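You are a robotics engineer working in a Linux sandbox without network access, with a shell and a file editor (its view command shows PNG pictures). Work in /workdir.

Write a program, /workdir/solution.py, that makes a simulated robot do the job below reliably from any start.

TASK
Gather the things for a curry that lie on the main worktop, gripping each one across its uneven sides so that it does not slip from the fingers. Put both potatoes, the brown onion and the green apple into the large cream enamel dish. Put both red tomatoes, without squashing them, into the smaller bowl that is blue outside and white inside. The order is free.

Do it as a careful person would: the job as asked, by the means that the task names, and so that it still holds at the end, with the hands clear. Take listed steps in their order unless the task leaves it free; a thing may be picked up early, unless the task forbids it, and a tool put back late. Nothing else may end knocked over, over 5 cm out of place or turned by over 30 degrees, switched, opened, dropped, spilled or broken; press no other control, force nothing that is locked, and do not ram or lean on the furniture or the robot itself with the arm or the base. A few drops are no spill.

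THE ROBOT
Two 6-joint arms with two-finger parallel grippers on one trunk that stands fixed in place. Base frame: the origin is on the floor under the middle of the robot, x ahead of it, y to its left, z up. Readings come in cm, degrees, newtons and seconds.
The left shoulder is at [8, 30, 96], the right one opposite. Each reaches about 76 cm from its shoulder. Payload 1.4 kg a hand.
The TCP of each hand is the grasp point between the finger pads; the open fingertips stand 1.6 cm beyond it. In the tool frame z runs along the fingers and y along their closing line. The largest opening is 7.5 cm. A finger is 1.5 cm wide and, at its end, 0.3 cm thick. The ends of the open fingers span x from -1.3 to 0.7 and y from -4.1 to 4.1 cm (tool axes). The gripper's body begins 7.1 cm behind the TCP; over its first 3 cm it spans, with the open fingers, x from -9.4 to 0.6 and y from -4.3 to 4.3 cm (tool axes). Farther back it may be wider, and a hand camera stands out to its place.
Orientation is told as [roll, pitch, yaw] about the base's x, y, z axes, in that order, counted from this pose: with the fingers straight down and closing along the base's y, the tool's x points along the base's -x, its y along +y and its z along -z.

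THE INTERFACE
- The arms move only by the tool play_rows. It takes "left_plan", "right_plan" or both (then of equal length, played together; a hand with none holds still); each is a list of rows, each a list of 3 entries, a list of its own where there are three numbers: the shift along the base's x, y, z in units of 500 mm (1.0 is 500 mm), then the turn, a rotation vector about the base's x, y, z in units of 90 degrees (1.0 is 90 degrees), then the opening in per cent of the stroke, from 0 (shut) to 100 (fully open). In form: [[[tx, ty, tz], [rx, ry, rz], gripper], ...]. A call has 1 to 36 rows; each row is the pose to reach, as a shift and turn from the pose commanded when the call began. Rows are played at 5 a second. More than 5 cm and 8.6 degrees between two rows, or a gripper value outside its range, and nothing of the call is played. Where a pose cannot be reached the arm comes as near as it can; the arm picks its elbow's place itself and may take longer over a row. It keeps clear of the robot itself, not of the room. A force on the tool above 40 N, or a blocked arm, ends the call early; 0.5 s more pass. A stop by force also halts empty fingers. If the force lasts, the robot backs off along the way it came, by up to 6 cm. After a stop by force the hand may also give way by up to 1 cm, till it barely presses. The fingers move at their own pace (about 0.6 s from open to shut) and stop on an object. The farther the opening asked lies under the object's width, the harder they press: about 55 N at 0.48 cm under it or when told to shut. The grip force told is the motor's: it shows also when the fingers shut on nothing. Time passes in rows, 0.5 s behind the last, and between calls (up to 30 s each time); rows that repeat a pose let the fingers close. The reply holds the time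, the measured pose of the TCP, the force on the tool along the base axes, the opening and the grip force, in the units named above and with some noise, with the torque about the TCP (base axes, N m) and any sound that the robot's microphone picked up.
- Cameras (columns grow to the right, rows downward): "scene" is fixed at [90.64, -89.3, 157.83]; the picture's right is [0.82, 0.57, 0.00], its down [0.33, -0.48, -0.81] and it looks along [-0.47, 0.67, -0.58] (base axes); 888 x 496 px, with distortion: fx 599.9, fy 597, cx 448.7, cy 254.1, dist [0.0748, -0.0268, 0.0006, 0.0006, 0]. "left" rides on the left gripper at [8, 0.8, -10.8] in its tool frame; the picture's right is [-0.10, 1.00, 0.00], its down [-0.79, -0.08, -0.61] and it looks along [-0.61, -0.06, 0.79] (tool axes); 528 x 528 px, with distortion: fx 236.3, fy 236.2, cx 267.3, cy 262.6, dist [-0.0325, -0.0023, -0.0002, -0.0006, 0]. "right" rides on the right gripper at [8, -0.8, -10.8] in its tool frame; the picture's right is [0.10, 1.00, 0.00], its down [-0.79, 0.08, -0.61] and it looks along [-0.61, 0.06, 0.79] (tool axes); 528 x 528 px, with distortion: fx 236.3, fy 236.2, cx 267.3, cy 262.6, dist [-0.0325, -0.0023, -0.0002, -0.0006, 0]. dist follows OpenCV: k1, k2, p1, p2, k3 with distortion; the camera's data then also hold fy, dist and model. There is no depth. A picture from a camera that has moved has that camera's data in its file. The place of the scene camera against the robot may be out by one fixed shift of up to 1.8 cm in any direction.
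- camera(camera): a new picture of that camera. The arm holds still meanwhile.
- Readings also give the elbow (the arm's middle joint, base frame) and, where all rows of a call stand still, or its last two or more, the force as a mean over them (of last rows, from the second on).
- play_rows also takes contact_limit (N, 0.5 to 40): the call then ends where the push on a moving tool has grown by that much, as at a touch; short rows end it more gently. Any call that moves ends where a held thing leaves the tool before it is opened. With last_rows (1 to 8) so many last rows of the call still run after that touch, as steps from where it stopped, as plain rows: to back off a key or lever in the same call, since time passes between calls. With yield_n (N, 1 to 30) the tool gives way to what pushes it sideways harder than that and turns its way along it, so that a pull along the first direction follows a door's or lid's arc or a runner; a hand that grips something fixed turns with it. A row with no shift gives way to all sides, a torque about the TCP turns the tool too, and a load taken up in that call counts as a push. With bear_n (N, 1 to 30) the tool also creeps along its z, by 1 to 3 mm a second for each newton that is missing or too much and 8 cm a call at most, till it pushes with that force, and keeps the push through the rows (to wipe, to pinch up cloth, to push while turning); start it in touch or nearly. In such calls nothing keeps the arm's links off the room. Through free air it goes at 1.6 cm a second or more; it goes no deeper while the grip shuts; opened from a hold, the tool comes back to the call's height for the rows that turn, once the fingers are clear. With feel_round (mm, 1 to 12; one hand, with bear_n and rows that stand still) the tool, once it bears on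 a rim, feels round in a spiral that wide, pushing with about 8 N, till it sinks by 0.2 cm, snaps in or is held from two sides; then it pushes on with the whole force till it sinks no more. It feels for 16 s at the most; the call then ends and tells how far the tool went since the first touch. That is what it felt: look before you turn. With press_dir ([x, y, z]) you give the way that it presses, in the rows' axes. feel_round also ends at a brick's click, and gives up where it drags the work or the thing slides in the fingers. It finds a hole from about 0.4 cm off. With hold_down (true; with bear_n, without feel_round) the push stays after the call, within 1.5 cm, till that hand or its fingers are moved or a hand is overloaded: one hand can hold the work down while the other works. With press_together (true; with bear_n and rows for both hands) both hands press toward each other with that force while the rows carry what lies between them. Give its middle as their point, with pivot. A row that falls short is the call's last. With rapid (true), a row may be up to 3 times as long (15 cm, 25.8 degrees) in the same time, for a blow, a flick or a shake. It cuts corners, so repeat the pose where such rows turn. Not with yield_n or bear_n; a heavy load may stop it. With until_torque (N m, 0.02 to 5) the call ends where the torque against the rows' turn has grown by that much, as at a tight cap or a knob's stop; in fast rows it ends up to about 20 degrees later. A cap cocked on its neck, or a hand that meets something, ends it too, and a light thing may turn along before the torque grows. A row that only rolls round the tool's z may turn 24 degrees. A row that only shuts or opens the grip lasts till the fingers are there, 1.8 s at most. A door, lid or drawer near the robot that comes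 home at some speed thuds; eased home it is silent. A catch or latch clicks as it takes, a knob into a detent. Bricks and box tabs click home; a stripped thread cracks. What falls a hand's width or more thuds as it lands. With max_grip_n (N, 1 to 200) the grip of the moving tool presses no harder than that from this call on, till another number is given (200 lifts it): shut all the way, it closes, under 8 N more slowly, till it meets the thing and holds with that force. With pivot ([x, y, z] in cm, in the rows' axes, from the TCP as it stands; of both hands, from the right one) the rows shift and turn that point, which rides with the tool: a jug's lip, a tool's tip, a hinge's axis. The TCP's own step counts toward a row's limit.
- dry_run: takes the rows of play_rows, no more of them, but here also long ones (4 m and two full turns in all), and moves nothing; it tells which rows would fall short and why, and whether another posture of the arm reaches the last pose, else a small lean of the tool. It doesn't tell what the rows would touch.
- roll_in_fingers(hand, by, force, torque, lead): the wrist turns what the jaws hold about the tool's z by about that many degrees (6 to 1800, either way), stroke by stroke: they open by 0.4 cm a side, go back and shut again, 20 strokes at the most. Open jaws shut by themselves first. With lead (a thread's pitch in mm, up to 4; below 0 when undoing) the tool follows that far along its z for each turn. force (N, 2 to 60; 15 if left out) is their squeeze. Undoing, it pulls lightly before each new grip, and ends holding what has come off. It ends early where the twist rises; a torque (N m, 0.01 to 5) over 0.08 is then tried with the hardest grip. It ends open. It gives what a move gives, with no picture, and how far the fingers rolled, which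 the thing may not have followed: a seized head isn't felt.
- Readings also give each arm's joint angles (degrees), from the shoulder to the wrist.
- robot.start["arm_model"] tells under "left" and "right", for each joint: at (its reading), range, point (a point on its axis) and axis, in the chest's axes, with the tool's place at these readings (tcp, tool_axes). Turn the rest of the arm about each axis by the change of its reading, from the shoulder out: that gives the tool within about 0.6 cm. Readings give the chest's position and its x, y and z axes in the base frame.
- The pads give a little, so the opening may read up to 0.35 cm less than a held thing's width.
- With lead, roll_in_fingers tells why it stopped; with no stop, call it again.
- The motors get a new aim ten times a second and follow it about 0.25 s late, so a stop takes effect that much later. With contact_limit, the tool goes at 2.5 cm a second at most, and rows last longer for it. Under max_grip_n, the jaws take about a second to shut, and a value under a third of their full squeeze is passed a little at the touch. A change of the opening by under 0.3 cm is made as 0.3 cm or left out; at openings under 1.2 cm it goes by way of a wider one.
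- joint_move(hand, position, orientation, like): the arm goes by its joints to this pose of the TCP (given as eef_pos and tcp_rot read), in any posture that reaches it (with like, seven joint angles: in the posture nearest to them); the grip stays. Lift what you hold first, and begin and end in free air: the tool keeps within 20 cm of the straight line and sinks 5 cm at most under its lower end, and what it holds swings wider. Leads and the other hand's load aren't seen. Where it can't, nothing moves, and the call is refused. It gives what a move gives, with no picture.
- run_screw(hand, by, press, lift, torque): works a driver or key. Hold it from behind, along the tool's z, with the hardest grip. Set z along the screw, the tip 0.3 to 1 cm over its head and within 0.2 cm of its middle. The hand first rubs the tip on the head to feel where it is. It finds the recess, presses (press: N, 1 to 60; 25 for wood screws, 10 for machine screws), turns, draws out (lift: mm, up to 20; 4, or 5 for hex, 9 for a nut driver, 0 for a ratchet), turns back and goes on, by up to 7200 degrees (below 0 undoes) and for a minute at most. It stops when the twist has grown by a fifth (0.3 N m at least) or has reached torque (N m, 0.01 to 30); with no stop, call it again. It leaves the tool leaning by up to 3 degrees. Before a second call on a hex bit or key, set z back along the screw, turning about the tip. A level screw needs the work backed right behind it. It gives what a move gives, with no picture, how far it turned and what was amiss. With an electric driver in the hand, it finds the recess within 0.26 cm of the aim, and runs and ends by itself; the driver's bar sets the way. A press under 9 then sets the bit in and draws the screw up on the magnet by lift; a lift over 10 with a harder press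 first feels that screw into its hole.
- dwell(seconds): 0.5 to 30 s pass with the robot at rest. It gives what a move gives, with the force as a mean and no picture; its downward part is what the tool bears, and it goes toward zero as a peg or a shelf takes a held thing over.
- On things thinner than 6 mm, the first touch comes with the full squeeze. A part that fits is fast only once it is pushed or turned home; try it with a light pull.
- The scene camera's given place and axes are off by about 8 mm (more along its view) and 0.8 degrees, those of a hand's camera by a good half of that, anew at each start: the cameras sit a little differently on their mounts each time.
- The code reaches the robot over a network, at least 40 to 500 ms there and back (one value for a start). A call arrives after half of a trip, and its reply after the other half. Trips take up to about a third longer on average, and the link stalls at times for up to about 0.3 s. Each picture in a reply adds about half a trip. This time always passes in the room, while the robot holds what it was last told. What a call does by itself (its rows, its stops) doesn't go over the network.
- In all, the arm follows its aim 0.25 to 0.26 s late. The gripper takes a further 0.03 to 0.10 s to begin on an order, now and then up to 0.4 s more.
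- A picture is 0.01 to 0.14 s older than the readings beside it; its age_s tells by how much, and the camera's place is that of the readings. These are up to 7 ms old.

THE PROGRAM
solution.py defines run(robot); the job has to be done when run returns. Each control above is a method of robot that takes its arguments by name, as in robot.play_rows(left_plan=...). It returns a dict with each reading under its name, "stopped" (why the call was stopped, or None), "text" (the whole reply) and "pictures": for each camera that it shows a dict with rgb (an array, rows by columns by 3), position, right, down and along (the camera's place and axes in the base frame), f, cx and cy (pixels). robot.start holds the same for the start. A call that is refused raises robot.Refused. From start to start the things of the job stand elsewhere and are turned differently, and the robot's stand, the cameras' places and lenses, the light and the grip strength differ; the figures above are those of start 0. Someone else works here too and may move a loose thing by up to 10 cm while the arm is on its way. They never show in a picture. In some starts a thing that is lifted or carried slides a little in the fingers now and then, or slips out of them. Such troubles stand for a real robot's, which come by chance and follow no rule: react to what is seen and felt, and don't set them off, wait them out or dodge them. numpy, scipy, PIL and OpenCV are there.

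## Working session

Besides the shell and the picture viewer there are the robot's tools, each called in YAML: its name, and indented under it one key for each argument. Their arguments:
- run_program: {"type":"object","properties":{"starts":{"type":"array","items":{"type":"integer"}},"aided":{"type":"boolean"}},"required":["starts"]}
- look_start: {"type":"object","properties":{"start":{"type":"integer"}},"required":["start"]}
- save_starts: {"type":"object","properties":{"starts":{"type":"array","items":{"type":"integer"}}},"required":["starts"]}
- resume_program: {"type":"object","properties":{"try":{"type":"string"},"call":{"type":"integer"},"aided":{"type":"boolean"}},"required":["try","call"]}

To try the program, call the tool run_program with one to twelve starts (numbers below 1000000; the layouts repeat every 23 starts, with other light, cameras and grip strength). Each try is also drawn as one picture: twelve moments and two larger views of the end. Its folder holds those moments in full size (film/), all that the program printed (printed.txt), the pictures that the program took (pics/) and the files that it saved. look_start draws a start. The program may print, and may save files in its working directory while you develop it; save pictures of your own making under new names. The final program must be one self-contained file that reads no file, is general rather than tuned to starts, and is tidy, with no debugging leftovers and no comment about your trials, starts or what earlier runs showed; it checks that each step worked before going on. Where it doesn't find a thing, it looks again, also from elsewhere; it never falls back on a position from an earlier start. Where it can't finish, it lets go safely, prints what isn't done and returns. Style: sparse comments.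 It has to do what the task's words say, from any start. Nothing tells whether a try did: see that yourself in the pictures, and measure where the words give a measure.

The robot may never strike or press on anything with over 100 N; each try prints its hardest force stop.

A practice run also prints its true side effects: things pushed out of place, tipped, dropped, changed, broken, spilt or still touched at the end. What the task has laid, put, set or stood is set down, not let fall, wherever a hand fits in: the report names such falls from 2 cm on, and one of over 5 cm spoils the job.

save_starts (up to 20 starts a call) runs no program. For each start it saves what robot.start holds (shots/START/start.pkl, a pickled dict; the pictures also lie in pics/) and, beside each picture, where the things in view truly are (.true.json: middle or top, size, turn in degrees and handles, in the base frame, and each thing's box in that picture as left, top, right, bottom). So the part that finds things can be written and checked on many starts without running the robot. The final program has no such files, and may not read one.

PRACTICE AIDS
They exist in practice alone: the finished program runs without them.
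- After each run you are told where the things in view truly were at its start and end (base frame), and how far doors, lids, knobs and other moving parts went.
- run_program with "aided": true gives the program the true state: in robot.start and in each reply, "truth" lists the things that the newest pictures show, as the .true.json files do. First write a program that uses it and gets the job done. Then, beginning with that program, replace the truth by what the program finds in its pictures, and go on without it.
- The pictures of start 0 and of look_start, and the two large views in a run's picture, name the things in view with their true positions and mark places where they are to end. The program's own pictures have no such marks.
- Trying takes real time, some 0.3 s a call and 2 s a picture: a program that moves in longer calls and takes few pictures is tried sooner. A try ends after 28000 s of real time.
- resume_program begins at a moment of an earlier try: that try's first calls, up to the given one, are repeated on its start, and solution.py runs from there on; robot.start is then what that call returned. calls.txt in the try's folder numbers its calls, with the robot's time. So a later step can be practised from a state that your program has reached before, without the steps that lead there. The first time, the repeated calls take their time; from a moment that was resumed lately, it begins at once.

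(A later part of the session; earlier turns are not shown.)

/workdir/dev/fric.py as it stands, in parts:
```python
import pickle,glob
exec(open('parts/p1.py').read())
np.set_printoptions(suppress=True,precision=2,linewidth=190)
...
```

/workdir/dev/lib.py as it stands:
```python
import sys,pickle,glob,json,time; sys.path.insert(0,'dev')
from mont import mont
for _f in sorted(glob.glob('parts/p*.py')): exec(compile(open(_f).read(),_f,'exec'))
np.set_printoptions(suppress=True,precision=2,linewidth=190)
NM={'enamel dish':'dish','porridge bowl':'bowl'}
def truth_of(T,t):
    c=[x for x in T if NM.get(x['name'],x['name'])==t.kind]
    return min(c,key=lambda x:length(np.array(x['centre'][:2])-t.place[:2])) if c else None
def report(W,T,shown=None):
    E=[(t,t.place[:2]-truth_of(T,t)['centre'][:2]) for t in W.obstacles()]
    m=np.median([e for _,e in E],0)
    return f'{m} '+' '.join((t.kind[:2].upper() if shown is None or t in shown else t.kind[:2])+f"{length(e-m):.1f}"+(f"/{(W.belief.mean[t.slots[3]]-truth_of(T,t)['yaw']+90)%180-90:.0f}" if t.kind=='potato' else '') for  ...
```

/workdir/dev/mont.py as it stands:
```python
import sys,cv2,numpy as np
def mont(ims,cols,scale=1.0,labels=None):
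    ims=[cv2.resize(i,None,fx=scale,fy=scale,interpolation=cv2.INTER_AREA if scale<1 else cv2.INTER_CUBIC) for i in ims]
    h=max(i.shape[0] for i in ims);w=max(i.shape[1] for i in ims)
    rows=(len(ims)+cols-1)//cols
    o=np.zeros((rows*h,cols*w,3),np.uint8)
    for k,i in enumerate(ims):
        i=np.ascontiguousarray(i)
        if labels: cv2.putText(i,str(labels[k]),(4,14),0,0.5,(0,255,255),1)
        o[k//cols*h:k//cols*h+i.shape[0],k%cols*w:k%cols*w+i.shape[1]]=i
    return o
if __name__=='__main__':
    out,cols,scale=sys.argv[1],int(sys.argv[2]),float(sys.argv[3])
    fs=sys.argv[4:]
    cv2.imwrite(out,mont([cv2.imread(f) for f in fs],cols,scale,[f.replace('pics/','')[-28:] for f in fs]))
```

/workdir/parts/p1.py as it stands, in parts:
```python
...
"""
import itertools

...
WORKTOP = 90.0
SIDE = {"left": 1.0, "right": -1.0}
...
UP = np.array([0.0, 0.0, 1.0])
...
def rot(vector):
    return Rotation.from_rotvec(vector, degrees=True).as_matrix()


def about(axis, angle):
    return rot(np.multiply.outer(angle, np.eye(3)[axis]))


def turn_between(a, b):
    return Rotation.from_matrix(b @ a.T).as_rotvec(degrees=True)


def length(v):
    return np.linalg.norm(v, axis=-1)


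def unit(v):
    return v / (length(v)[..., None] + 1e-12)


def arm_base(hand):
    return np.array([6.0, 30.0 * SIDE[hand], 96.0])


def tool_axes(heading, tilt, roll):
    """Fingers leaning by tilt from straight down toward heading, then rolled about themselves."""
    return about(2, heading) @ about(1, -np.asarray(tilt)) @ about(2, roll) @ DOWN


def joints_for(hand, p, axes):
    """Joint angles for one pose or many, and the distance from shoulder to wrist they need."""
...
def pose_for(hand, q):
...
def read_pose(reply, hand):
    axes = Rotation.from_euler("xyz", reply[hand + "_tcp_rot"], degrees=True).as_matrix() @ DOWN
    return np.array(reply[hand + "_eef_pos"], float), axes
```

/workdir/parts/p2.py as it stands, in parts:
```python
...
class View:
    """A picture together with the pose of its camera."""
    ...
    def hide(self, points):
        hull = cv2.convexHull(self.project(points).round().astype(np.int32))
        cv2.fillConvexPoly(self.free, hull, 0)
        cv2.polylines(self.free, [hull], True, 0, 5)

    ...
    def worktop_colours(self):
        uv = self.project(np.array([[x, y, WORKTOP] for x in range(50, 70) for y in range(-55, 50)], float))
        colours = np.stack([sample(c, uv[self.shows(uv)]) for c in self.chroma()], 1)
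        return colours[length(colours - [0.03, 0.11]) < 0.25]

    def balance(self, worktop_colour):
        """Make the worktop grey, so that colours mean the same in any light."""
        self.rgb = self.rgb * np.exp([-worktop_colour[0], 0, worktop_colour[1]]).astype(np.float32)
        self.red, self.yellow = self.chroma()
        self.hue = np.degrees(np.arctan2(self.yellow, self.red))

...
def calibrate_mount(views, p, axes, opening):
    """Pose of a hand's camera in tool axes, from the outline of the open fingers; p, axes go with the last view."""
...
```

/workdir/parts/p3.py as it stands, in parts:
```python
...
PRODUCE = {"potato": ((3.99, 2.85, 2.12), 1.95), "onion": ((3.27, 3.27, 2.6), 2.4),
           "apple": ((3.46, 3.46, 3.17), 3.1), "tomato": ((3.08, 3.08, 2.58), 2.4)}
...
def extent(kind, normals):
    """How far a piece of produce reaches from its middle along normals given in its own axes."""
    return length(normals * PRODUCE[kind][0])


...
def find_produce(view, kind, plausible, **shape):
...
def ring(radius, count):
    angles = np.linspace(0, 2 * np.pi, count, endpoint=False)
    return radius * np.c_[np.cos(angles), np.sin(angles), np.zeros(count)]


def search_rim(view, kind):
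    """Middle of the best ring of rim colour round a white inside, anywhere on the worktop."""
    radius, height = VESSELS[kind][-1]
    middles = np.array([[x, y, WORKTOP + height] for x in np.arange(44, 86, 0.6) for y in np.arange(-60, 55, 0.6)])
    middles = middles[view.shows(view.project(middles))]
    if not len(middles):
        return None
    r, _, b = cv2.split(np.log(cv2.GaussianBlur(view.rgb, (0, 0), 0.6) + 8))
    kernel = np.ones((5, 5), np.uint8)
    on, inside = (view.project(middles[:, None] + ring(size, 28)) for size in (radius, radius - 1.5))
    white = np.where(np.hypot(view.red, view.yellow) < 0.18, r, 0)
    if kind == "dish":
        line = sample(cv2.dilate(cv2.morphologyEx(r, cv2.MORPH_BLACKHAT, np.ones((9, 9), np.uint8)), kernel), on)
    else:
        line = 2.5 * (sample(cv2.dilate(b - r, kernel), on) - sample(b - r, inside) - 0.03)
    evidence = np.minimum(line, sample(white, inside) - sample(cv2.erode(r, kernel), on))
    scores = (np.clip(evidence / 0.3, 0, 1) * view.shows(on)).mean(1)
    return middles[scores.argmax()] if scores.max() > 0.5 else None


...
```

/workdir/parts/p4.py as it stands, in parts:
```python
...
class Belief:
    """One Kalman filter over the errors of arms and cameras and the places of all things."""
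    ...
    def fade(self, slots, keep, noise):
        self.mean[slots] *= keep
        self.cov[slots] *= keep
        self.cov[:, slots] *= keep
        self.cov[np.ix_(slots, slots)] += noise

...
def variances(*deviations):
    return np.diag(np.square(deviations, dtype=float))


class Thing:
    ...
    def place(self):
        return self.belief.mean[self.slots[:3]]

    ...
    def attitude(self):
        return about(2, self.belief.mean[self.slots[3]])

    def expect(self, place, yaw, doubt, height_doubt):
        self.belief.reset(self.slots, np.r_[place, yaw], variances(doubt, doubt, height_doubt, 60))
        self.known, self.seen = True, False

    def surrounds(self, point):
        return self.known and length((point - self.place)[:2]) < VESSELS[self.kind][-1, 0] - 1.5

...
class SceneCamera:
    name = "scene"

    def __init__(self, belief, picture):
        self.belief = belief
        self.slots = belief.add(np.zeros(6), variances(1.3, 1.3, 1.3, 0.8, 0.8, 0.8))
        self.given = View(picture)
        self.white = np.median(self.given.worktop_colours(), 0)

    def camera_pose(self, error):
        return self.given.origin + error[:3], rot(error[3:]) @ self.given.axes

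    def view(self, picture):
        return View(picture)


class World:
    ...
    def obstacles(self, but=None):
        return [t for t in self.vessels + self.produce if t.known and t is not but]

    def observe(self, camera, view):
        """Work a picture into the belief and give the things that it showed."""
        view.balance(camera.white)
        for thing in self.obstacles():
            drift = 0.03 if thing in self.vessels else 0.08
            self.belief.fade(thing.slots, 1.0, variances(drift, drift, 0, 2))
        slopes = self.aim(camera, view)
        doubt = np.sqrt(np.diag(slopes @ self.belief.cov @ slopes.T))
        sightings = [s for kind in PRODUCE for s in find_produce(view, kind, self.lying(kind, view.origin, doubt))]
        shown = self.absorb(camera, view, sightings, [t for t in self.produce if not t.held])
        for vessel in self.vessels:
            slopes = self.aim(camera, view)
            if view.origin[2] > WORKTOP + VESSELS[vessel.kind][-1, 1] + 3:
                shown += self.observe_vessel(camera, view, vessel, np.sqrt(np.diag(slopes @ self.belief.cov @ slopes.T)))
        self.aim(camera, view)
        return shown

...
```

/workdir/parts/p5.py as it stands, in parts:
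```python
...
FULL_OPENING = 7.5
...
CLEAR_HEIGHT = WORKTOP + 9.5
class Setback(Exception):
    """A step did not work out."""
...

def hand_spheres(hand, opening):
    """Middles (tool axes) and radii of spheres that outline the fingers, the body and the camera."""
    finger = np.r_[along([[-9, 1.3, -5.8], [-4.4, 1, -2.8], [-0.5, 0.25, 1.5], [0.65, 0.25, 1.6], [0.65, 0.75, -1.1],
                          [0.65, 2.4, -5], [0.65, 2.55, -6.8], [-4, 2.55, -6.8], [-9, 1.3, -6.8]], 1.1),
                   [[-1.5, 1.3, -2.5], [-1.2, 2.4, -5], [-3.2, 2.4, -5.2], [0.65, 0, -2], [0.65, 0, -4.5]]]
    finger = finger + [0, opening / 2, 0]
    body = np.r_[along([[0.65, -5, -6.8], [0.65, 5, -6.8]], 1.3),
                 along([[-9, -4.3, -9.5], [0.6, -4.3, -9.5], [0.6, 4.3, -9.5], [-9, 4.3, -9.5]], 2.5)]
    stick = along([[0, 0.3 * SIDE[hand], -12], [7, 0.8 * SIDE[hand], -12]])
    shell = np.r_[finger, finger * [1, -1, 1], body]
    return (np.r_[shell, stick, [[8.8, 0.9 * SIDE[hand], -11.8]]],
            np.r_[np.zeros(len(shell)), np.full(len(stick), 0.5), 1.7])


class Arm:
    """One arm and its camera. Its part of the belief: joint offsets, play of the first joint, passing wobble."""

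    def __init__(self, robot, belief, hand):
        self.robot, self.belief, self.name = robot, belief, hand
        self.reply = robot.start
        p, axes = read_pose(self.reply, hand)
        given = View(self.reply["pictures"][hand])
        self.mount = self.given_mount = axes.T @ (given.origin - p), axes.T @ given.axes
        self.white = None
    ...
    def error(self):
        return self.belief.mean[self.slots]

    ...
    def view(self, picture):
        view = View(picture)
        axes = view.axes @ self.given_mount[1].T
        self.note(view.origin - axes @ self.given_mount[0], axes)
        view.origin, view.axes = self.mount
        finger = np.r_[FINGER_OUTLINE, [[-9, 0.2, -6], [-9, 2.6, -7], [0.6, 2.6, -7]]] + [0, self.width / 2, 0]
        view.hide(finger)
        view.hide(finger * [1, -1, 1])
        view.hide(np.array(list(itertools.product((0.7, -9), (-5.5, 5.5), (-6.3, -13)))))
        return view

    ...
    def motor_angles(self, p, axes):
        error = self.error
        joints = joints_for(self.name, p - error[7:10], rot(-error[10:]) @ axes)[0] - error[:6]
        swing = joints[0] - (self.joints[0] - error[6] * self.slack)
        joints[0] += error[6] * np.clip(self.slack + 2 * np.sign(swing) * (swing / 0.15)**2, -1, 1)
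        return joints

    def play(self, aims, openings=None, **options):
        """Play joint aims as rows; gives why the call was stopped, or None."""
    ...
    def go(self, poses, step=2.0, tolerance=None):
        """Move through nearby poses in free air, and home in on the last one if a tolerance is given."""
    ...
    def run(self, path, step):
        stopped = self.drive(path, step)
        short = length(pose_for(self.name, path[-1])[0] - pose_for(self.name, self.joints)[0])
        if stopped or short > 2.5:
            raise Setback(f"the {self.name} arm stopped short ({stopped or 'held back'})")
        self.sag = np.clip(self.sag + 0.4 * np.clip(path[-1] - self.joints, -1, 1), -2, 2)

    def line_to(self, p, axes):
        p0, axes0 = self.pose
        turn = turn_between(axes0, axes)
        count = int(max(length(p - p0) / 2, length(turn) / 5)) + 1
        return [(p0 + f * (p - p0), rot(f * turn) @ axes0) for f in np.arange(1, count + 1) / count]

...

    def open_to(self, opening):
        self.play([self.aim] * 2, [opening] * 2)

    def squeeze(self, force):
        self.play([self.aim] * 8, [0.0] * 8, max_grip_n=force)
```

```bash
cd /workdir && df -h . | tail -1 && ls runs/004_start3/pics | head -8 && python3 - <<'E'
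s=open('parts/p5.py').read()
a=s.index('    def line_to'); b=s.index('    def open_to')
new='''    def lowest(self, p, axes):
        middles, radii = hand_spheres(self.name, FULL_OPENING)
        if self.load:
            middles, radii = np.r_[middles, [self.load_place]], np.r_[radii, 3.0]
        return (p[2] + middles @ axes[2] - radii).min()

    def clear_height(self, p, axes):
        """How far above a pose the hand and its load pass over everything."""
        return next((h for h in np.arange(0, 20, 0.5) if self.lowest(*above(self.name, p, axes, h)) > CLEAR_HEIGHT), 20)

    def rise(self):
        p, axes = self.pose
        height = self.clear_height(p, axes)
        if height > 0.5:
            self.go([above(self.name, p, axes, h) for h in np.linspace(0, height, 7)[1:]], 1.4)

    def swing_to(self, p, axes):
        """Long move by the joints, with the shoulder raised wherever the hand would dip too low."""
        def lowest(q):
            return self.lowest(*pose_for(self.name, q + self.error[:6]))

        start, goal = self.joints, self.motor_angles(p, axes)
        floor = min(CLEAR_HEIGHT, lowest(start), lowest(goal))
        path = [start + f * (goal - start) for f in np.linspace(0, 1, 13)[1:]]
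        for q in path[:-1]:
            for _ in range(60):
                if lowest(q) > floor - 0.2:
                    break
                q[1] -= 0.3
        self.run(path, 2.6)

'''
s=s[:a]+new+s[b:]
s=s.replace('''class Arm:
''','''def above(hand, p, axes, height):
    """A pose on the way down to p, axes: in line with the gap of the fingers, leaning out to stay within reach."""
    closing = axes[..., 1]
    way = unit(UP - closing * closing[..., 2:])
    out = (p - arm_base(hand)) * [1, 1, 0]
    lean = np.cross(unit(out), UP) * np.degrees(height / length(out))[..., None]
    return p + way * min(height, 4) + UP * max(height - 4, 0), rot(lean) @ axes


class Arm:
''')
s=s.replace('def hand_spheres(hand, opening):','@functools.lru_cache(maxsize=None)\ndef hand_spheres(hand, opening):')
open('parts/p5.py','w').write(s)
s=open('parts/p1.py').read().replace('import itertools','import functools\nimport itertools')
s=s.replace('''def tool_axes(''','''def bearing(hand, point):
    x, y, _ = point - arm_base(hand)
    return np.degrees(np.arctan2(y, x))


def tool_axes(''')
open('parts/p1.py','w').write(s)
E
cat > parts/p6.py <<'E'


# ---------------------------------------------------------------- planning

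WORKABLE = 25.0


class Plan:
    """A pose of the hand that goes with the believed place of a thing."""

    def __init__(self, arm, anchor, p, axes, cost):
        self.arm, self.anchor, self.offset, self.axes, self.cost = arm, anchor, p - anchor.place, axes, cost
        self.height = arm.clear_height(p, axes)

    def pose(self, height):
        return above(self.arm.name, self.anchor.place + self.offset, self.axes, height)

    def way(self, start, end):
        return [self.pose(h) for h in np.linspace(start, end, 6)[1:]]

    def is_below_hand(self):
        (p, axes), (goal, goal_axes) = self.arm.pose, self.pose(self.height)
        return length((goal - p)[:2]) < 1.2 and length(turn_between(axes, goal_axes)) < 8


def excess(value, limit, scale):
    return np.maximum(value - limit, 0) / scale


def optimise(rate, low, high):
    """Random search that narrows down; rate gives poses and costs for rows of values."""
    rng = np.random.default_rng(0)
    low, high = np.array(low, float), np.array(high, float)
    values = rng.uniform(low, high, (1500, len(low)))
    for scale in (0.15, 0.1, 0.06, 0.04, 0.02, 0.01):
        best = values[np.argsort(rate(values)[2])[:12]]
        tried = best[rng.integers(12, size=300)] + rng.normal(size=(300, len(low))) * scale * (high - low)
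        values = np.r_[best, np.clip(tried, low, high)]
    p, axes, costs = rate(values)
    return p[costs.argmin()], axes[costs.argmin()], costs.min()


def strain(arm, p, axes):
    joints, span = joints_for(arm.name, p, axes)
    wrist = np.abs(joints - arm.error[:6])[..., 3:]
    return excess(span, 49.3, 0.8)**4 + (excess(wrist, np.array([79, 75, 108]), 3.5)**4).sum(-1)


def detour(arm, axes):
    return (length(turn_between(arm.pose[1], axes)) / 150)**2


def distance_to(thing, points):
    """Distance from a thing, counting the space under it as part of it."""
    local = points - thing.place
    if thing.kind in PRODUCE:
        local[..., 2] = np.maximum(local[..., 2], 0)
        scaled = local @ thing.attitude / PRODUCE[thing.kind][0]
        size = length(scaled)
        return size * (size - 1) / (length(scaled / PRODUCE[thing.kind][0]) + 1e-9)
    wall = VESSELS[thing.kind]
    out, up = length(local[..., :2]), local[..., 2] + wall[-1, 1]
    normals = unit(np.diff(wall, axis=0))[:, ::-1] * [-1, 1]
    inside = np.min([(out - r) * n[0] + (up - h) * n[1] for (r, h), n in zip(wall, normals)], 0)
    beyond, over = out - wall[-1, 0], local[..., 2]
    return np.where(over > 0, np.hypot(beyond, over), np.maximum(inside, beyond)) - HALF_WALL


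def top_of(thing, points):
    """Height of a thing's upper surface under the given points."""
    local = points - thing.place
    if thing.kind in VESSELS:
        return WORKTOP + np.interp(length(local[..., :2]), *VESSELS[thing.kind].T, right=-HALF_WALL) + HALF_WALL
    sizes = PRODUCE[thing.kind][0]
    rest = 1 - length((local @ thing.attitude / sizes)[..., :2])**2
    return np.where(rest > 0, thing.place[2] + sizes[2] * np.sqrt(np.abs(rest)), WORKTOP)


def crowding(world, arm, p, axes, opening, but):
    """Cost of coming down to these poses close to other things or to the arm's limits."""
    middles, radii = hand_spheres(arm.name, opening)
    cost = strain(arm, *above(arm.name, p, axes, 11)) / 3
    room = np.inf
    for height in (0, 3):
        at, facing = above(arm.name, p, axes, height)
        cost = cost + strain(arm, at, facing) / 3
        points = at[:, None] + middles @ facing.transpose(0, 2, 1)
        gaps = points[..., 2] - WORKTOP + 0.45 * (middles[:, 2] > -3)
        for thing in world.obstacles(but):
            if length(thing.place - at).min() < 32:
                gaps = np.minimum(gaps, distance_to(thing, points) + (0.8 if thing.goal and thing.done else 0))
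        room = np.minimum(room, (gaps - radii).min(1))
    return cost + excess(-room, -1.3, 0.55)**4 + excess(-room, -2.5, 4)**2


def plan_grasp(world, arm, thing):
    """Pads on the sides of the thing, across its narrow way, with both touches well inside the pads."""
    sizes = np.array(PRODUCE[thing.kind][0])

    def rate(values):
        veer, tilt, roll, x, z = values.T
        axes = tool_axes(bearing(arm.name, thing.place) + veer, tilt, roll - veer)
        middle = np.c_[x, 0 * x, z]
        p = thing.place - np.einsum("nij,nj->ni", axes, middle)
        closing = axes[..., 1] @ thing.attitude
        touch = closing * sizes**2 / extent(thing.kind, closing)[:, None] @ thing.attitude.T
        touch = np.einsum("nij,ni->nj", axes, touch)
        margin = np.min([(PAD_EDGES[:, 3] - at @ PAD_EDGES[:, :3].T).min(1) for at in (middle + touch, middle - touch)], 0)
        cost = excess(-margin, -1.4, 0.5)**2 + (closing[:, 2] / 0.2)**2 + (closing[:, 0] * (sizes[0] - sizes[1]) / 0.3)**2
        cost += ((tilt - 30) / 35)**2 + (veer / 70)**2 + (roll / 130)**2 + detour(arm, axes)
        return p, axes, cost + crowding(world, arm, p, axes, FULL_OPENING, thing)

    return Plan(arm, thing, *optimise(rate, [-70, 0, -115, -1.5, -1.5], [70, 62, 115, 0.4, 1.0]))


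def plan_release(world, arm, vessel, opening):
    """A low place in the vessel that leaves room for what is still to come."""
    thing = arm.load
    ball = np.concatenate([ring(np.cos(a), 12) + np.sin(a) * UP for a in np.radians(np.arange(-80, 81, 20))])
    skin = ball * PRODUCE[thing.kind][0] @ arm.load_attitude.T
    contents = [t for t in world.produce if t.known and t is not thing and vessel.surrounds(t.place)]
    to_come = sum(t.goal is vessel and t is not thing and not t.done for t in world.produce)
    away = unit((vessel.place - arm_base(arm.name)) * [1, 1, 0])
    limit = VESSELS[vessel.kind][-1, 0] - 4

    def rate(values):
        veer, tilt, roll, x, y, gap = values.T
        axes = tool_axes(bearing(arm.name, vessel.place) + veer, tilt, roll - veer)
        aside = np.c_[x, y, 0 * x]
        middle = vessel.place + aside
        points = middle[:, None] + skin @ axes.transpose(0, 2, 1)
        middle[:, 2] += gap + np.max([(top_of(t, points) - points[..., 2]).max(1) for t in [vessel, *contents]], 0)
        p = middle - axes @ arm.load_place
        raised = middle[:, 2] - WORKTOP - PRODUCE[thing.kind][1]
        cost = (gap / 0.8)**2 + excess(raised, 0.5, 1.0)**2 + excess(length(aside), limit, 0.4)**2
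        if to_come:
            cost += 0.6 * excess(-length(aside), -0.7 * limit, 1) + 0.15 * (limit - aside @ away)
        cost += (axes[:, 2, 1] / 0.45)**2 + (veer / 70)**2 + (tilt / 90)**2 + detour(arm, axes)
        return p, axes, cost + crowding(world, arm, p, axes, opening, thing)

    return Plan(arm, vessel, *optimise(rate, [-50, 0, -100, -limit - 1, -limit - 1, 0],
                                       [50, 75, 100, limit + 1, limit + 1, 3]))


def plan_view(arm, point, side):
    """A pose from which the hand's camera looks steeply down on a point, rolled to the given side."""
    def rate(values):
        axes = tool_axes(bearing(arm.name, point) + values[:, 3], values[:, 4], side * values[:, 5] - values[:, 3])
        p = point * [1, 1, 0] + values[:, :3]
        sight = point - p - axes @ arm.mount[0]
        off_axis = np.degrees(np.arccos((unit(sight) * (axes @ arm.mount[1][:, 2])).sum(1)))
        cost = 8 * (1 + unit(sight)[:, 2]) + (off_axis / 25)**2 + ((length(sight) - 27) / 8)**2
        return p, axes, cost + (values[:, 3] / 40)**2 + (values[:, 5] / 150)**2 + 5 * strain(arm, p, axes)

    return optimise(rate, [-30, -25, CLEAR_HEIGHT + 8, -30, 0, 30], [5, 25, CLEAR_HEIGHT + 20, 30, 50, 95])[:2]


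def outlook(hand, inward):
    """A pose in front of the worktop from which the hand's camera overlooks it."""
    heading = -inward * SIDE[hand]
    return arm_base(hand) + about(2, heading) @ [31, 0, 16], tool_axes(heading, 27, 0)
E
python3 - <<'E'
s=open('/workdir/parts/p6.py').read()
s=s.replace('''WORKABLE = 25.0
''','''WORKABLE = 25.0
# Edges of a finger pad in tool axes: outward normal and distance from the TCP.
PAD_EDGES = np.array([[1, 0, 0, 0.7], [0, 0, 1, 1.6], [-0.739, 0, 0.674, 1.364]])
''')
open('/workdir/parts/p6.py','w').write(s)
E
cat > dev/t_plan.py <<'E'
exec(open('dev/lib.py').read())
class R: pass
def desc(a,pl):
    p,ax=pl.pose(0);q,span=joints_for(a.name,p,ax)
    return f"c{pl.cost:4.1f} tilt{np.degrees(np.arccos(-ax[2,2])):3.0f} slope{np.degrees(np.arcsin(ax[2,1])):4.0f} q456 {q[3:].round()} span{span:5.1f} h{pl.height}"
for d in map(int,sys.argv[1:]):
    r=R();r.start=s=pickle.load(open(f'shots/{d}/start.pkl','rb'))
    B=Belief();W=World(B);c=SceneCamera(B,s['pictures']['scene'])
    W.observe(c,c.view(s['pictures']['scene']))
    A={h:Arm(r,B,h) for h in SIDE}
    print(d,'dish',W.dish.place[:2],'bowl',W.bowl.place[:2])
    for t in sorted([t for t in W.produce if t.known],key=lambda t:t.place[0]):
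        a=A['left' if t.kind=='tomato' else 'right'];t0=time.time()
        g=plan_grasp(W,a,t);p,ax=g.pose(0);t1=time.time();dg=desc(a,g);was=t.place[:2].round()
        a.load,a.load_place,a.load_attitude=t,ax.T@(t.place-p),ax.T@t.attitude
        pl=plan_release(W,a,t.goal,min(7.5,2*PRODUCE[t.kind][0][1]+1.0));p,ax=pl.pose(0);m=p+ax@a.load_place;at=ax@a.load_attitude
        print(f'  {t.kind[:3]} {was} {dg} | {desc(a,pl)} at {(m-t.goal.place)[:2].round(1)} up {m[2]-90-PRODUCE[t.kind][1]:.1f} {t1-t0:.1f}s {time.time()-t1:.1f}s')
        m[2]=min(m[2],91.2+PRODUCE[t.kind][1]);t.expect(m,np.degrees(np.arctan2(at[1,0],at[0,0])),1,1);a.load=None
E
python3 dev/t_plan.py 0 1 2 3 4 9
```

```text
/dev/vda        252G  1.8G   80G   3% /
000_left.json
000_left.png
000_right.json
000_right.png
000_scene.json
000_scene.png
003_left.json
003_left.png
0 dish [ 67.03 -25.24] bowl [65.37  7.58]
  app [49. -7.] c 0.3 tilt 26 slope   0 q456 [45. -0. -1.] span 44.2 h9.0 | c 4.2 tilt 45 slope   4 q456 [32.  6.  1.] span 48.2 h8.5 at [-0.8  1.6] up 1.0 0.5s 0.5s
  tom [50.  4.] c 0.8 tilt 29 slope  -0 q456 [42. -0. -1.] span 44.7 h9.0 | c 5.9 tilt 52 slope   2 q456 [27. -9. -9.] span 49.3 h9.0 at [ 1.2 -0.4] up 1.9 0.4s 0.5s
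  oni [ 50. -16.] c 0.8 tilt 28 slope  -0 q456 [38. -2. -4.] span 41.0 h9.0 | c11.6 tilt 36 slope  -8 q456 [47.  6. 22.] span 48.5 h7.0 at [-4.6 -3.3] up 3.2 0.5s 0.6s
  pot [ 50. -33.] c 2.3 tilt 12 slope   0 q456 [ 69. -10. -54.] span 46.6 h10.0 | c15.1 tilt 58 slope -15 q456 [28. 33. 42.] span 49.5 h8.0 at [ 4.1 -3.2] up 3.2 0.4s 0.6s
  pot [ 51. -54.] c 1.6 tilt 32 slope  -0 q456 [43. 15. 26.] span 44.8 h9.5 | c17.4 tilt 46 slope -19 q456 [35.  2. 28.] span 48.6 h6.5 at [ 0.5 -5.5] up 4.5 0.2s 0.6s
  tom [66. 21.] c 0.9 tilt 41 slope  -0 q456 [37. -6. -7.] span 48.9 h9.0 | c14.7 tilt 53 slope   0 q456 [17.  4.  3.] span 44.9 h6.5 at [-3.3  0.9] up 4.2 0.2s 0.4s
1 dish [ 65.73 -20.72] bowl [61.93 11.72]
  tom [48. 18.] c 0.8 tilt 19 slope  -0 q456 [51.  0.  1.] span 42.9 h9.0 | c 4.8 tilt 48 slope   3 q456 [29. 19. 14.] span 47.3 h8.5 at [1.2 0.3] up 1.7 0.2s 0.3s
  pot [ 49. -37.] c 2.3 tilt  0 slope   0 q456 [ 77.   0. -71.] span 47.0 h10.0 | c 3.9 tilt 44 slope  -7 q456 [36. 11. 22.] span 49.3 h9.0 at [ 1.7 -2.1] up 1.6 0.2s 0.4s
  pot [ 49. -54.] c 1.8 tilt 27 slope   1 q456 [ 51. -14. -32.] span 45.6 h9.5 | c 7.2 tilt 55 slope  30 q456 [ 21. -28. -59.] span 47.1 h9.5 at [2.5 4.3] up 2.3 0.0s 0.5s
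  app [49.  5.] c 0.3 tilt 30 slope  -0 q456 [50. -3. -4.] span 48.8 h9.0 | c 3.6 tilt 35 slope  12 q456 [ 46.  -1. -22.] span 49.1 h8.5 at [-3.2  2.1] up 1.4 0.4s 0.4s
  oni [ 49. -19.] c 0.8 tilt 22 slope   0 q456 [47. -3. -7.] span 42.5 h9.0 | c12.2 tilt 38 slope -11 q456 [46. 11. 33.] span 48.3 h6.5 at [-3.2 -5. ] up 3.8 0.3s 0.4s
  tom [65. 33.] c 0.8 tilt 38 slope   0 q456 [41.  3.  4.] span 48.9 h9.0 | c15.8 tilt 53 slope  -6 q456 [12. -7.  3.] span 41.3 h6.5 at [-3.4 -0. ] up 4.3 0.2s 0.4s
2 dish [ 66.39 -20.31] bowl [62.9  13.28]
  tom [50. 23.] c 0.8 tilt 19 slope   0 q456 [52. -1. -2.] span 43.7 h9.0 | c 5.2 tilt 46 slope  -1 q456 [34. 17. 18.] span 48.4 h8.5 at [1.5 0.3] up 1.8 0.3s 0.3s
  pot [ 50. -30.] c 2.5 tilt  1 slope   1 q456 [ 76.   0. -85.] span 46.8 h10.0 | c 3.8 tilt 46 slope -10 q456 [34. 12. 26.] span 49.1 h9.0 at [ 1.7 -2.7] up 1.6 0.3s 0.4s
  oni [52. -7.] c 0.8 tilt 32 slope  -0 q456 [38. -6. -9.] span 44.2 h9.0 | c 5.2 tilt 43 slope  12 q456 [ 40. -14. -33.] span 49.4 h9.0 at [-0.5  3.2] up 1.5 0.3s 0.4s
  tom [52. 41.] c 0.8 tilt 25 slope   0 q456 [45.  1.  2.] span 43.7 h9.0 | c12.1 tilt 42 slope   1 q456 [40. 19. 21.] span 47.3 h6.5 at [-3.4 -0.3] up 3.8 0.2s 0.3s
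  pot [ 59. -44.] c 1.4 tilt 31 slope   0 q456 [49. 10. 16.] span 48.4 h9.5 | c 7.3 tilt 35 slope  -8 q456 [ 50. -13.  -4.] span 49.1 h8.5 at [-4.7 -1.7] up 2.4 0.2s 0.4s
  app [61. -1.] c 0.5 tilt 44 slope  -0 q456 [33.  1.  1.] span 49.0 h9.0 | c15.7 tilt 40 slope   0 q456 [ 46. -18. -24.] span 48.0 h5.5 at [-6.2  1.9] up 4.3 0.5s 0.6s
3 dish [ 67.75 -14.47] bowl [65.46 18.22]
  oni [ 50. -10.] c 0.8 tilt 30 slope  -0 q456 [38. -5. -9.] span 42.6 h9.0 | c 4.4 tilt 46 slope  -5 q456 [33. -5.  3.] span 49.1 h9.0 at [-1.1 -1.4] up 1.1 0.3s 0.4s
  app [51.  3.] c 0.3 tilt 31 slope   0 q456 [49.  0.  1.] span 48.6 h9.0 | c12.1 tilt 44 slope   9 q456 [ 41. -14. -29.] span 49.1 h6.5 at [-4.7  3.1] up 3.3 0.4s 0.4s
  pot [ 52. -26.] c 2.5 tilt  2 slope   2 q456 [ 79.  -0. -78.] span 48.5 h10.0 | c22.4 tilt 53 slope -43 q456 [25.  8. 64.] span 49.2 h8.5 at [ 4.3 -4.9] up 4.5 0.4s 0.4s
  tom [53. 22.] c 0.7 tilt 28 slope  -0 q456 [41.  2.  5.] span 42.7 h9.0 | c 4.6 tilt 49 slope  -1 q456 [35. 26. 26.] span 49.3 h9.0 at [1.3 0.3] up 1.5 0.2s 0.4s
  tom [59. 33.] c 0.7 tilt 27 slope   0 q456 [53. -3. -7.] span 48.5 h9.0 | c13.7 tilt 44 slope  -7 q456 [32.  1. 10.] span 46.3 h6.5 at [-3.5 -0.4] up 4.0 0.2s 0.4s
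  pot [ 66. -44.] c 1.8 tilt 45 slope   0 q456 [ 33. -14. -15.] span 48.8 h9.5 | c22.3 tilt 60 slope  -6 q456 [14.  8. 11.] span 47.4 h7.5 at [ 2.5 -4.4] up 5.1 0.3s 0.6s
4 dish [ 66.72 -20.78] bowl [64.74 12.24]
  pot [ 50. -30.] c 2.4 tilt  0 slope   0 q456 [ 77.   0. -83.] span 47.3 h10.0 | c 4.1 tilt 43 slope  -7 q456 [38. 10. 22.] span 49.3 h9.5 at [ 0.4 -2.7] up 1.5 0.3s 0.4s
  tom [51. 17.] c 0.7 tilt 26 slope   0 q456 [43. -1. -3.] span 42.6 h9.0 | c 6.2 tilt 52 slope  -2 q456 [30. 25. 24.] span 48.9 h9.0 at [1.6 0.2] up 2.0 0.2s 0.4s
  oni [ 51. -20.] c 0.7 tilt 29 slope   0 q456 [37. -1. -1.] span 40.7 h9.0 | c 9.1 tilt 52 slope  25 q456 [ 18.  16. -20.] span 45.6 h9.0 at [-2.   4.1] up 2.0 0.3s 0.4s
  tom [51. 33.] c 0.7 tilt 25 slope   0 q456 [44.  1.  1.] span 42.2 h9.0 | c12.6 tilt 46 slope  -5 q456 [30.  7. 14.] span 46.3 h6.5 at [-3.4 -0.2] up 3.9 0.2s 0.4s
  pot [ 54. -43.] c 2.5 tilt 25 slope   1 q456 [ 68. -21. -58.] span 48.6 h9.5 | c 9.0 tilt 36 slope   3 q456 [47. 10. 10.] span 48.5 h8.0 at [-5.2 -1.1] up 3.0 0.2s 0.4s
  app [63. -4.] c 0.8 tilt 48 slope  -1 q456 [ 32. -19. -17.] span 49.1 h9.5 | c16.7 tilt 51 slope  -3 q456 [23. 15. 17.] span 44.8 h5.0 at [-3.4 -4. ] up 4.5 0.5s 0.5s
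9 dish [ 66.96 -11.15] bowl [65.41 21.62]
  pot [ 51. -14.] c 5.1 tilt 11 slope  10 q456 [ 64.   5. -86.] span 45.7 h10.0 | c 3.8 tilt 49 slope  17 q456 [ 29.  -4. -26.] span 49.1 h9.0 at [-0.9  3.8] up 1.6 0.3s 0.4s
  oni [51.  4.] c 0.8 tilt 32 slope   0 q456 [48. -3. -5.] span 48.9 h9.0 | c 5.9 tilt 48 slope -16 q456 [30.  2. 23.] span 49.1 h9.0 at [ 0.8 -3.6] up 1.5 0.3s 0.5s
  tom [51. 19.] c 0.7 tilt 26 slope   0 q456 [43.  1.  3.] span 42.6 h9.0 | c 7.1 tilt 48 slope   0 q456 [29. -8. -8.] span 48.0 h8.0 at [ 1.6 -0.6] up 2.1 0.3s 0.3s
  app [62.  8.] c 3.4 tilt 57 slope  -8 q456 [19.  3. 12.] span 49.5 h11.0 | c 6.7 tilt 44 slope   5 q456 [34.  3. -4.] span 47.4 h7.0 at [-4.9 -0.3] up 2.5 0.3s 0.4s
  pot [ 66. -32.] c 1.9 tilt 47 slope  -0 q456 [ 34. -26. -27.] span 48.2 h9.5 | c23.7 tilt 55 slope   8 q456 [21.  3. -8.] span 47.6 h6.0 at [-2.2  4.9] up 5.3 0.3s 0.5s
```

```bash
cd /workdir && cat > parts/p7.py <<'E'


# ---------------------------------------------------------------- the job

GRIP_FORCE = {"potato": 20, "onion": 20, "apple": 20, "tomato": 5}
MOST_TRIES = 6


class Job:
    def __init__(self, robot):
        self.robot = robot
        self.belief = Belief()
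        self.world = World(self.belief)
        self.scene = SceneCamera(self.belief, robot.start["pictures"]["scene"])
        self.arms = [Arm(robot, self.belief, hand) for hand in SIDE]

    def picture(self, camera):
        return self.robot.camera(camera=camera.name)["pictures"][camera.name]

    def look(self, camera):
        """Take a picture and give the things that it showed, a hand's own load among them."""
        view = camera.view(self.picture(camera))
        carried = [camera.load] if camera.load and camera.find_load(view) else []
        return carried + self.world.observe(camera, view)

    def prepare(self):
        self.look(self.scene)
        for arm in self.arms:
            p, axes = arm.pose
            base = arm_base(arm.name)
            drawn_in = base + unit((p - base) * [1, 1, 0]) * 27 + 3 * UP
            arm.go([(at, axes) for at in np.linspace(p, drawn_in, 7)[1:]])
            views = []
            for inward in (30, 0):
                arm.swing_to(*outlook(arm.name, inward))
                views.append(View(self.picture(arm)))
            arm.white = np.median(np.concatenate([view.worktop_colours() for view in views]), 0)
            arm.mount = calibrate_mount(views, *read_pose(arm.reply, arm.name), arm.width)
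            self.sweep(arm, (0, 30, 10))

    def sweep(self, arm, directions):
        shown = []
        for inward in directions:
            self.travel(arm, *outlook(arm.name, inward))
            shown += self.look(arm)
        return shown

    def park(self, arm):
        p, axes = outlook(arm.name, 0)
        if length(arm.pose[0] - p) > 7:
            arm.rise()
            arm.swing_to(p, axes)

    def travel(self, arm, p, axes):
        for other in self.arms:
            if other is not arm:
                self.park(other)
        arm.rise()
        arm.swing_to(p, axes)

    def hover(self, arm, thing, make_plan):
        """Go above the planned pose, and plan again from there until the plan holds."""
        for attempt in range(5):
            plan = make_plan()
            if plan.cost > WORKABLE * (1 + thing.tries):
                raise Setback(f"no room for the {arm.name} hand at the {thing.kind}")
            if attempt and plan.is_below_hand():
                break
            self.travel(arm, *plan.pose(plan.height))
            if thing not in self.look(self.scene) + self.look(arm) and thing.goal:
                thing.known = False
                raise Setback(f"the {thing.kind} is not where it was")
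        return plan

    def pick(self, arm, thing):
        arm.open_to(FULL_OPENING)
        plan = self.hover(arm, thing, lambda: plan_grasp(self.world, arm, thing))
        planned = thing.place
        for start, end in ((plan.height, 5), (5, 2.5), (2.5, 0)):
            arm.go(plan.way(start, end), 1.2, 0.25)
            if thing not in self.look(arm) and end:
                thing.known = False
                raise Setback(f"lost sight of the {thing.kind}")
            if length(thing.place - planned) > 2:
                raise Setback(f"the {thing.kind} has moved")
            if length(arm.pose[0] - plan.pose(end)[0]) > 0.3:
                arm.go([plan.pose(end)], 1.0, 0.25)
        arm.squeeze(GRIP_FORCE[thing.kind])
        arm.take(thing)
        arm.rise()
        self.look(arm)

    def put(self, arm, vessel):
        thing = arm.load
        opening = round(min(FULL_OPENING, arm.width + 1.0), 1)
        plan = self.hover(arm, vessel, lambda: plan_release(self.world, arm, vessel, opening))
        arm.go(plan.way(plan.height, 0), 1.0)
        arm.release(opening)
        arm.rise()
        arm.open_to(FULL_OPENING)
        self.inspect(arm, vessel)

    def inspect(self, arm, vessel):
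        """Look into a vessel until everything that should lie there has been seen."""
        contents = [t for t in self.world.produce if t.known and vessel.surrounds(t.place)]
        for thing in contents:
            thing.unsettle()
        for side in (1, -1):
            self.travel(arm, *plan_view(arm, vessel.place - 3 * UP, side * SIDE[arm.name]))
            self.look(arm)
            self.look(self.scene)
            if all(t.seen for t in contents):
                break

    def search(self):
        for arm in self.arms:
            self.park(arm)
        self.look(self.scene)
        for arm in self.arms:
            if len(self.world.obstacles()) < 8:
                self.sweep(arm, (-30, 0, 30))

    def work(self):
        self.prepare()
        while True:
            if len(self.world.obstacles()) < 8:
                self.search()
            left = [t for t in self.world.produce if t.known and not t.done and t.tries < MOST_TRIES]
            if not left:
                break
            thing = min(left, key=lambda t: t.place[0] + 30 * (t.kind == "tomato"))
            arm = self.arms[thing.kind != "tomato"]
            try:
                self.pick(arm, thing)
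                self.put(arm, thing.goal)
            except Setback as setback:
                print(setback)
                if arm.load:
                    arm.release(FULL_OPENING)
                arm.open_to(FULL_OPENING)
                arm.rise()
            thing.tries += 1
        for arm in self.arms:
            self.park(arm)


def run(robot):
    Job(robot).work()
E
python3 - <<'E'
s=open('parts/p5.py').read()
s=s.replace('''        view = View(picture)
        axes = view.axes @''','''        view = View(picture)
        view.balance(self.white)
        axes = view.axes @''')
a=s.index('    def open_to')
s=s[:a]+'''    def open_to(self, opening):
        if opening != self.opening or abs(self.width - opening) > 0.3:
            self.play([self.aim] * 3, [opening] * 3)

    def squeeze(self, force):
        self.play([self.aim] * 6, [0.0] * 6, max_grip_n=force)

    def take(self, thing):
        if not -1.6 < self.width - 2 * PRODUCE[thing.kind][0][1] < 1.2:
            raise Setback(f"the fingers did not close on the sides of the {thing.kind}")
        p, axes = self.pose
        self.load, thing.held = thing, True
        self.load_place, self.load_attitude = (thing.place - p) @ axes * [1, 0, 1], axes.T @ thing.attitude

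    def find_load(self, view):
        """See where the load sits between the fingers, then mask it out. The view is still in tool axes."""
        kind = self.load.kind
        found = find_produce(view, kind, lambda c: length((view.origin + c - self.load_place) * [1, 3, 1]) < 3,
                             attitude=self.load_attitude, yaws=np.zeros(1))
        if found:
            self.load_place = view.origin + max(found, key=lambda s: s.coverage).values[:3]
        view.hide(self.load_place + 1.15 * skin(kind) @ self.load_attitude.T)
        return bool(found)

    def release(self, opening):
        thing, self.load = self.load, None
        p, axes = self.pose
        x, y, _ = axes @ self.load_attitude[:, 0]
        place = p + axes @ self.load_place
        place[2] = min(place[2], WORKTOP + PRODUCE[thing.kind][1] + 1.5)
        thing.held = False
        thing.expect(place, np.degrees(np.arctan2(y, x)), 1.0, 0.7)
        self.open_to(opening)
'''
open('parts/p5.py','w').write(s)
s=open('parts/p4.py').read()
s=s.replace('''        view.balance(camera.white)
''','').replace('''        return View(picture)
''','''        view = View(picture)
        view.balance(self.white)
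        return view
''').replace('''    name = "scene"
''','''    name, load = "scene", None
''').replace('''    def surrounds(self''','''    def unsettle(self):
        self.belief.fade(self.slots, 1.0, variances(1.0, 1.0, 0.3, 20))
        self.seen = False

    def surrounds(self''').replace("if t.known and t is not but]","if t.known and not t.held and t is not but]")
open('parts/p4.py','w').write(s)
s=open('parts/p6.py').read()
s=s.replace('''    ball = np.concatenate([ring(np.cos(a), 12) + np.sin(a) * UP for a in np.radians(np.arange(-80, 81, 20))])
    skin = ball * PRODUCE[thing.kind][0] @ arm.load_attitude.T
''','''    surface = skin(thing.kind) @ arm.load_attitude.T
''').replace('+ skin @ axes','+ surface @ axes')
open('parts/p6.py','w').write(s)
s=open('parts/p3.py').read()
s=s.replace('''def search_rim''','''def skin(kind):
    ball = np.concatenate([ring(np.cos(a), 12) + np.sin(a) * UP for a in np.radians(np.arange(-80, 81, 20))])
    return ball * PRODUCE[kind][0]


def search_rim''')
open('parts/p3.py','w').write(s)
E
cat > dev/wrap.py <<'E'


# ---- DEV ----
import pickle, traceback, sys
class Rec:
    def __init__(s, robot):
        s.r = robot; s.start = robot.start; s.Refused = robot.Refused; s.log = [("start", {}, s.slim(robot.start))]
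    def slim(s, o):
        o = dict(o); o["pictures"] = {k: dict(p, rgb=cv2.imencode(".png", np.asarray(p["rgb"]))[1]) for k, p in o.get("pictures", {}).items()}
        return o
    def __getattr__(s, n):
        f = getattr(s.r, n)
        def g(**k):
            o = f(**k); s.log.append((n, k, s.slim(o))); return o
        return g
TRACE = []
def say(*a): TRACE.append(" ".join(str(x) for x in a))
def instrument(count):
    np.set_printoptions(suppress=True, precision=2, linewidth=190)
    def wrap(owner, name, after):
        f = getattr(owner, name) if owner else globals()[name]
        def g(*a, **k):
            r = f(*a, **k); after(r, *a, **k); return r
        setattr(owner, name, g) if owner else globals().__setitem__(name, g)
    def looked(r, job, cam):
        say(count(), "look", cam.name, " ".join(f"{t.kind[:2]}{t.place.round(1)}" + (f"{job.belief.mean[t.slots[3]]:.0f}" if t.kind == "potato" else "") for t in r if not t.held), f"LOAD {cam.load in r} {cam.load_place}" if cam.load else "")
    def played(r, arm, aims, *a, **k):
        h = arm.name; o = arm.reply
        say(count(), f"  t{o['time']:.0f} {h[0]} n{len(aims)} at", arm.pose[0], "w", arm.width, o[h + "_grip_force"], "F", o[h + "_contact_force"], r or "", *[l for l in o["text"].split("\n") if "sound" in l.lower()])
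    def planned(pl, world, arm, thing, *a, **k):
        p, ax = pl.pose(0); q, span = joints_for(arm.name, p, ax)
        say("PLAN", arm.name, thing.kind, f"c{pl.cost:.1f} tilt{np.degrees(np.arccos(-ax[2,2])):.0f} slope{np.degrees(np.arcsin(ax[2,1])):.0f} q456 {q[3:].round()} span{span:.1f} h{pl.height} p{p}", f"load at {p + ax @ arm.load_place - thing.place * [1, 1, 0]}" if arm.load else f"c{(thing.place - p) @ ax}")
    wrap(Job, "look", looked); wrap(Arm, "play", played); wrap(None, "plan_grasp", planned); wrap(None, "plan_release", planned)
    wrap(Setback, "__init__", lambda r, e, *a: say(count(), "SETBACK", *a))
_run = run
def run(robot):
    robot = Rec(robot); instrument(lambda: len(robot.log) - 1)
    try: _run(robot)
    except Exception: traceback.print_exc(file=sys.stdout)
    finally:
        pickle.dump(robot.log, open("log.pkl", "wb")); open("trace.txt", "w").write("\n".join(TRACE) + "\n")
E
cat > dev/build.sh <<'E'
cd /workdir; cat parts/p*.py > solution.py; [ "$1" = final ] || cat dev/wrap.py >> solution.py; python3 -c "import ast;ast.parse(open('solution.py').read())"; wc -l solution.py
E
sh dev/build.sh
```

```text
1199 solution.py
```

run_program:
  starts: [0]
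  aided: true

```text
start 0: the program ran to its end; ended at 331 s after 215 calls; force stops 0; side effects: none; picture: runs/005_start0/film.png
truly, at the start (base frame, cm): potato middle [49.9, -34.2, 91.8], turned -64.0 degrees; enamel dish middle [66.4, -26.0, 93.8], turned 90.0 degrees; onion middle [49.0, -16.6, 92.8], turned -9.0 degrees; potato middle [50.2, -55.0, 91.8], turned -7.0 degrees; apple middle [48.1, -7.8, 92.8], turned 90.0 degrees; tomato middle [48.7, 3.7, 92.4]; porridge bowl middle [64.5, 7.0, 92.9], turned 90.0 degrees; tomato middle [65.0, 19.7, 92.4]; worktop top drawer middle [74.7, 24.2, 78.8], slid to 0.0 (shut 0.0, open 54.0); sponge middle [78.0, 48.0, 91.6]; worktop third drawer middle [74.7, 24.2, 64.8], slid to 0.0 (shut 0.0, open 54.0); orange half middle [78.5, 7.5, 93.0], turned 90.0 degrees
truly, at the end (base frame, cm): potato middle [64.0, -22.7, 93.3], turned -23.0 degrees; enamel dish middle [66.4, -26.0, 93.8], turned 90.0 degrees; onion middle [70.4, -22.5, 94.1], turned -132.0 degrees; potato middle [61.7, -27.5, 94.4], turned 10.0 degrees; apple middle [68.9, -28.2, 93.5], turned 50.0 degrees; tomato middle [66.2, 5.7, 93.3]; porridge bowl middle [64.5, 7.0, 92.9], turned 90.0 degrees; tomato middle [61.8, 9.0, 94.6]
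truly, parts that move: worktop top drawer slides from 0 (shut) to 540 (open) mm: 0 at the start, 0 to 0 on the way, 0 at the end; worktop third drawer slides from 0 (shut) to 540 (open) mm: 0 at the start, 0 to 0 on the way, 0 at the end; sandwich press switch turns from -7 (shut) to 7 (open) degrees: -7 at the start, -7 to -7 on the way, -7 at the end; plate cupboard left door turns from 0 (shut) to 100 (open) degrees: 0 at the start, 0 to 0 on the way, 0 at the end; sandwich press plate turns from 0 (shut) to 100 (open) degrees: 0.1 at the start, -0 to 0.1 on the way, -0 at the end; kitchen scale tare button slides from 0 (shut) to 2 (open) mm: -0 at the start, -0 to -0 on the way, -0 at the end; plate cupboard right door turns from 0 (shut) to 100 (open) degrees: 0 at the start, 0 to 0 on the way, 0 at the end; filter tap turns from 0 (shut) to 60 (open) degrees: -0 at the start, -0 to -0 on the way, -0 at the end
```

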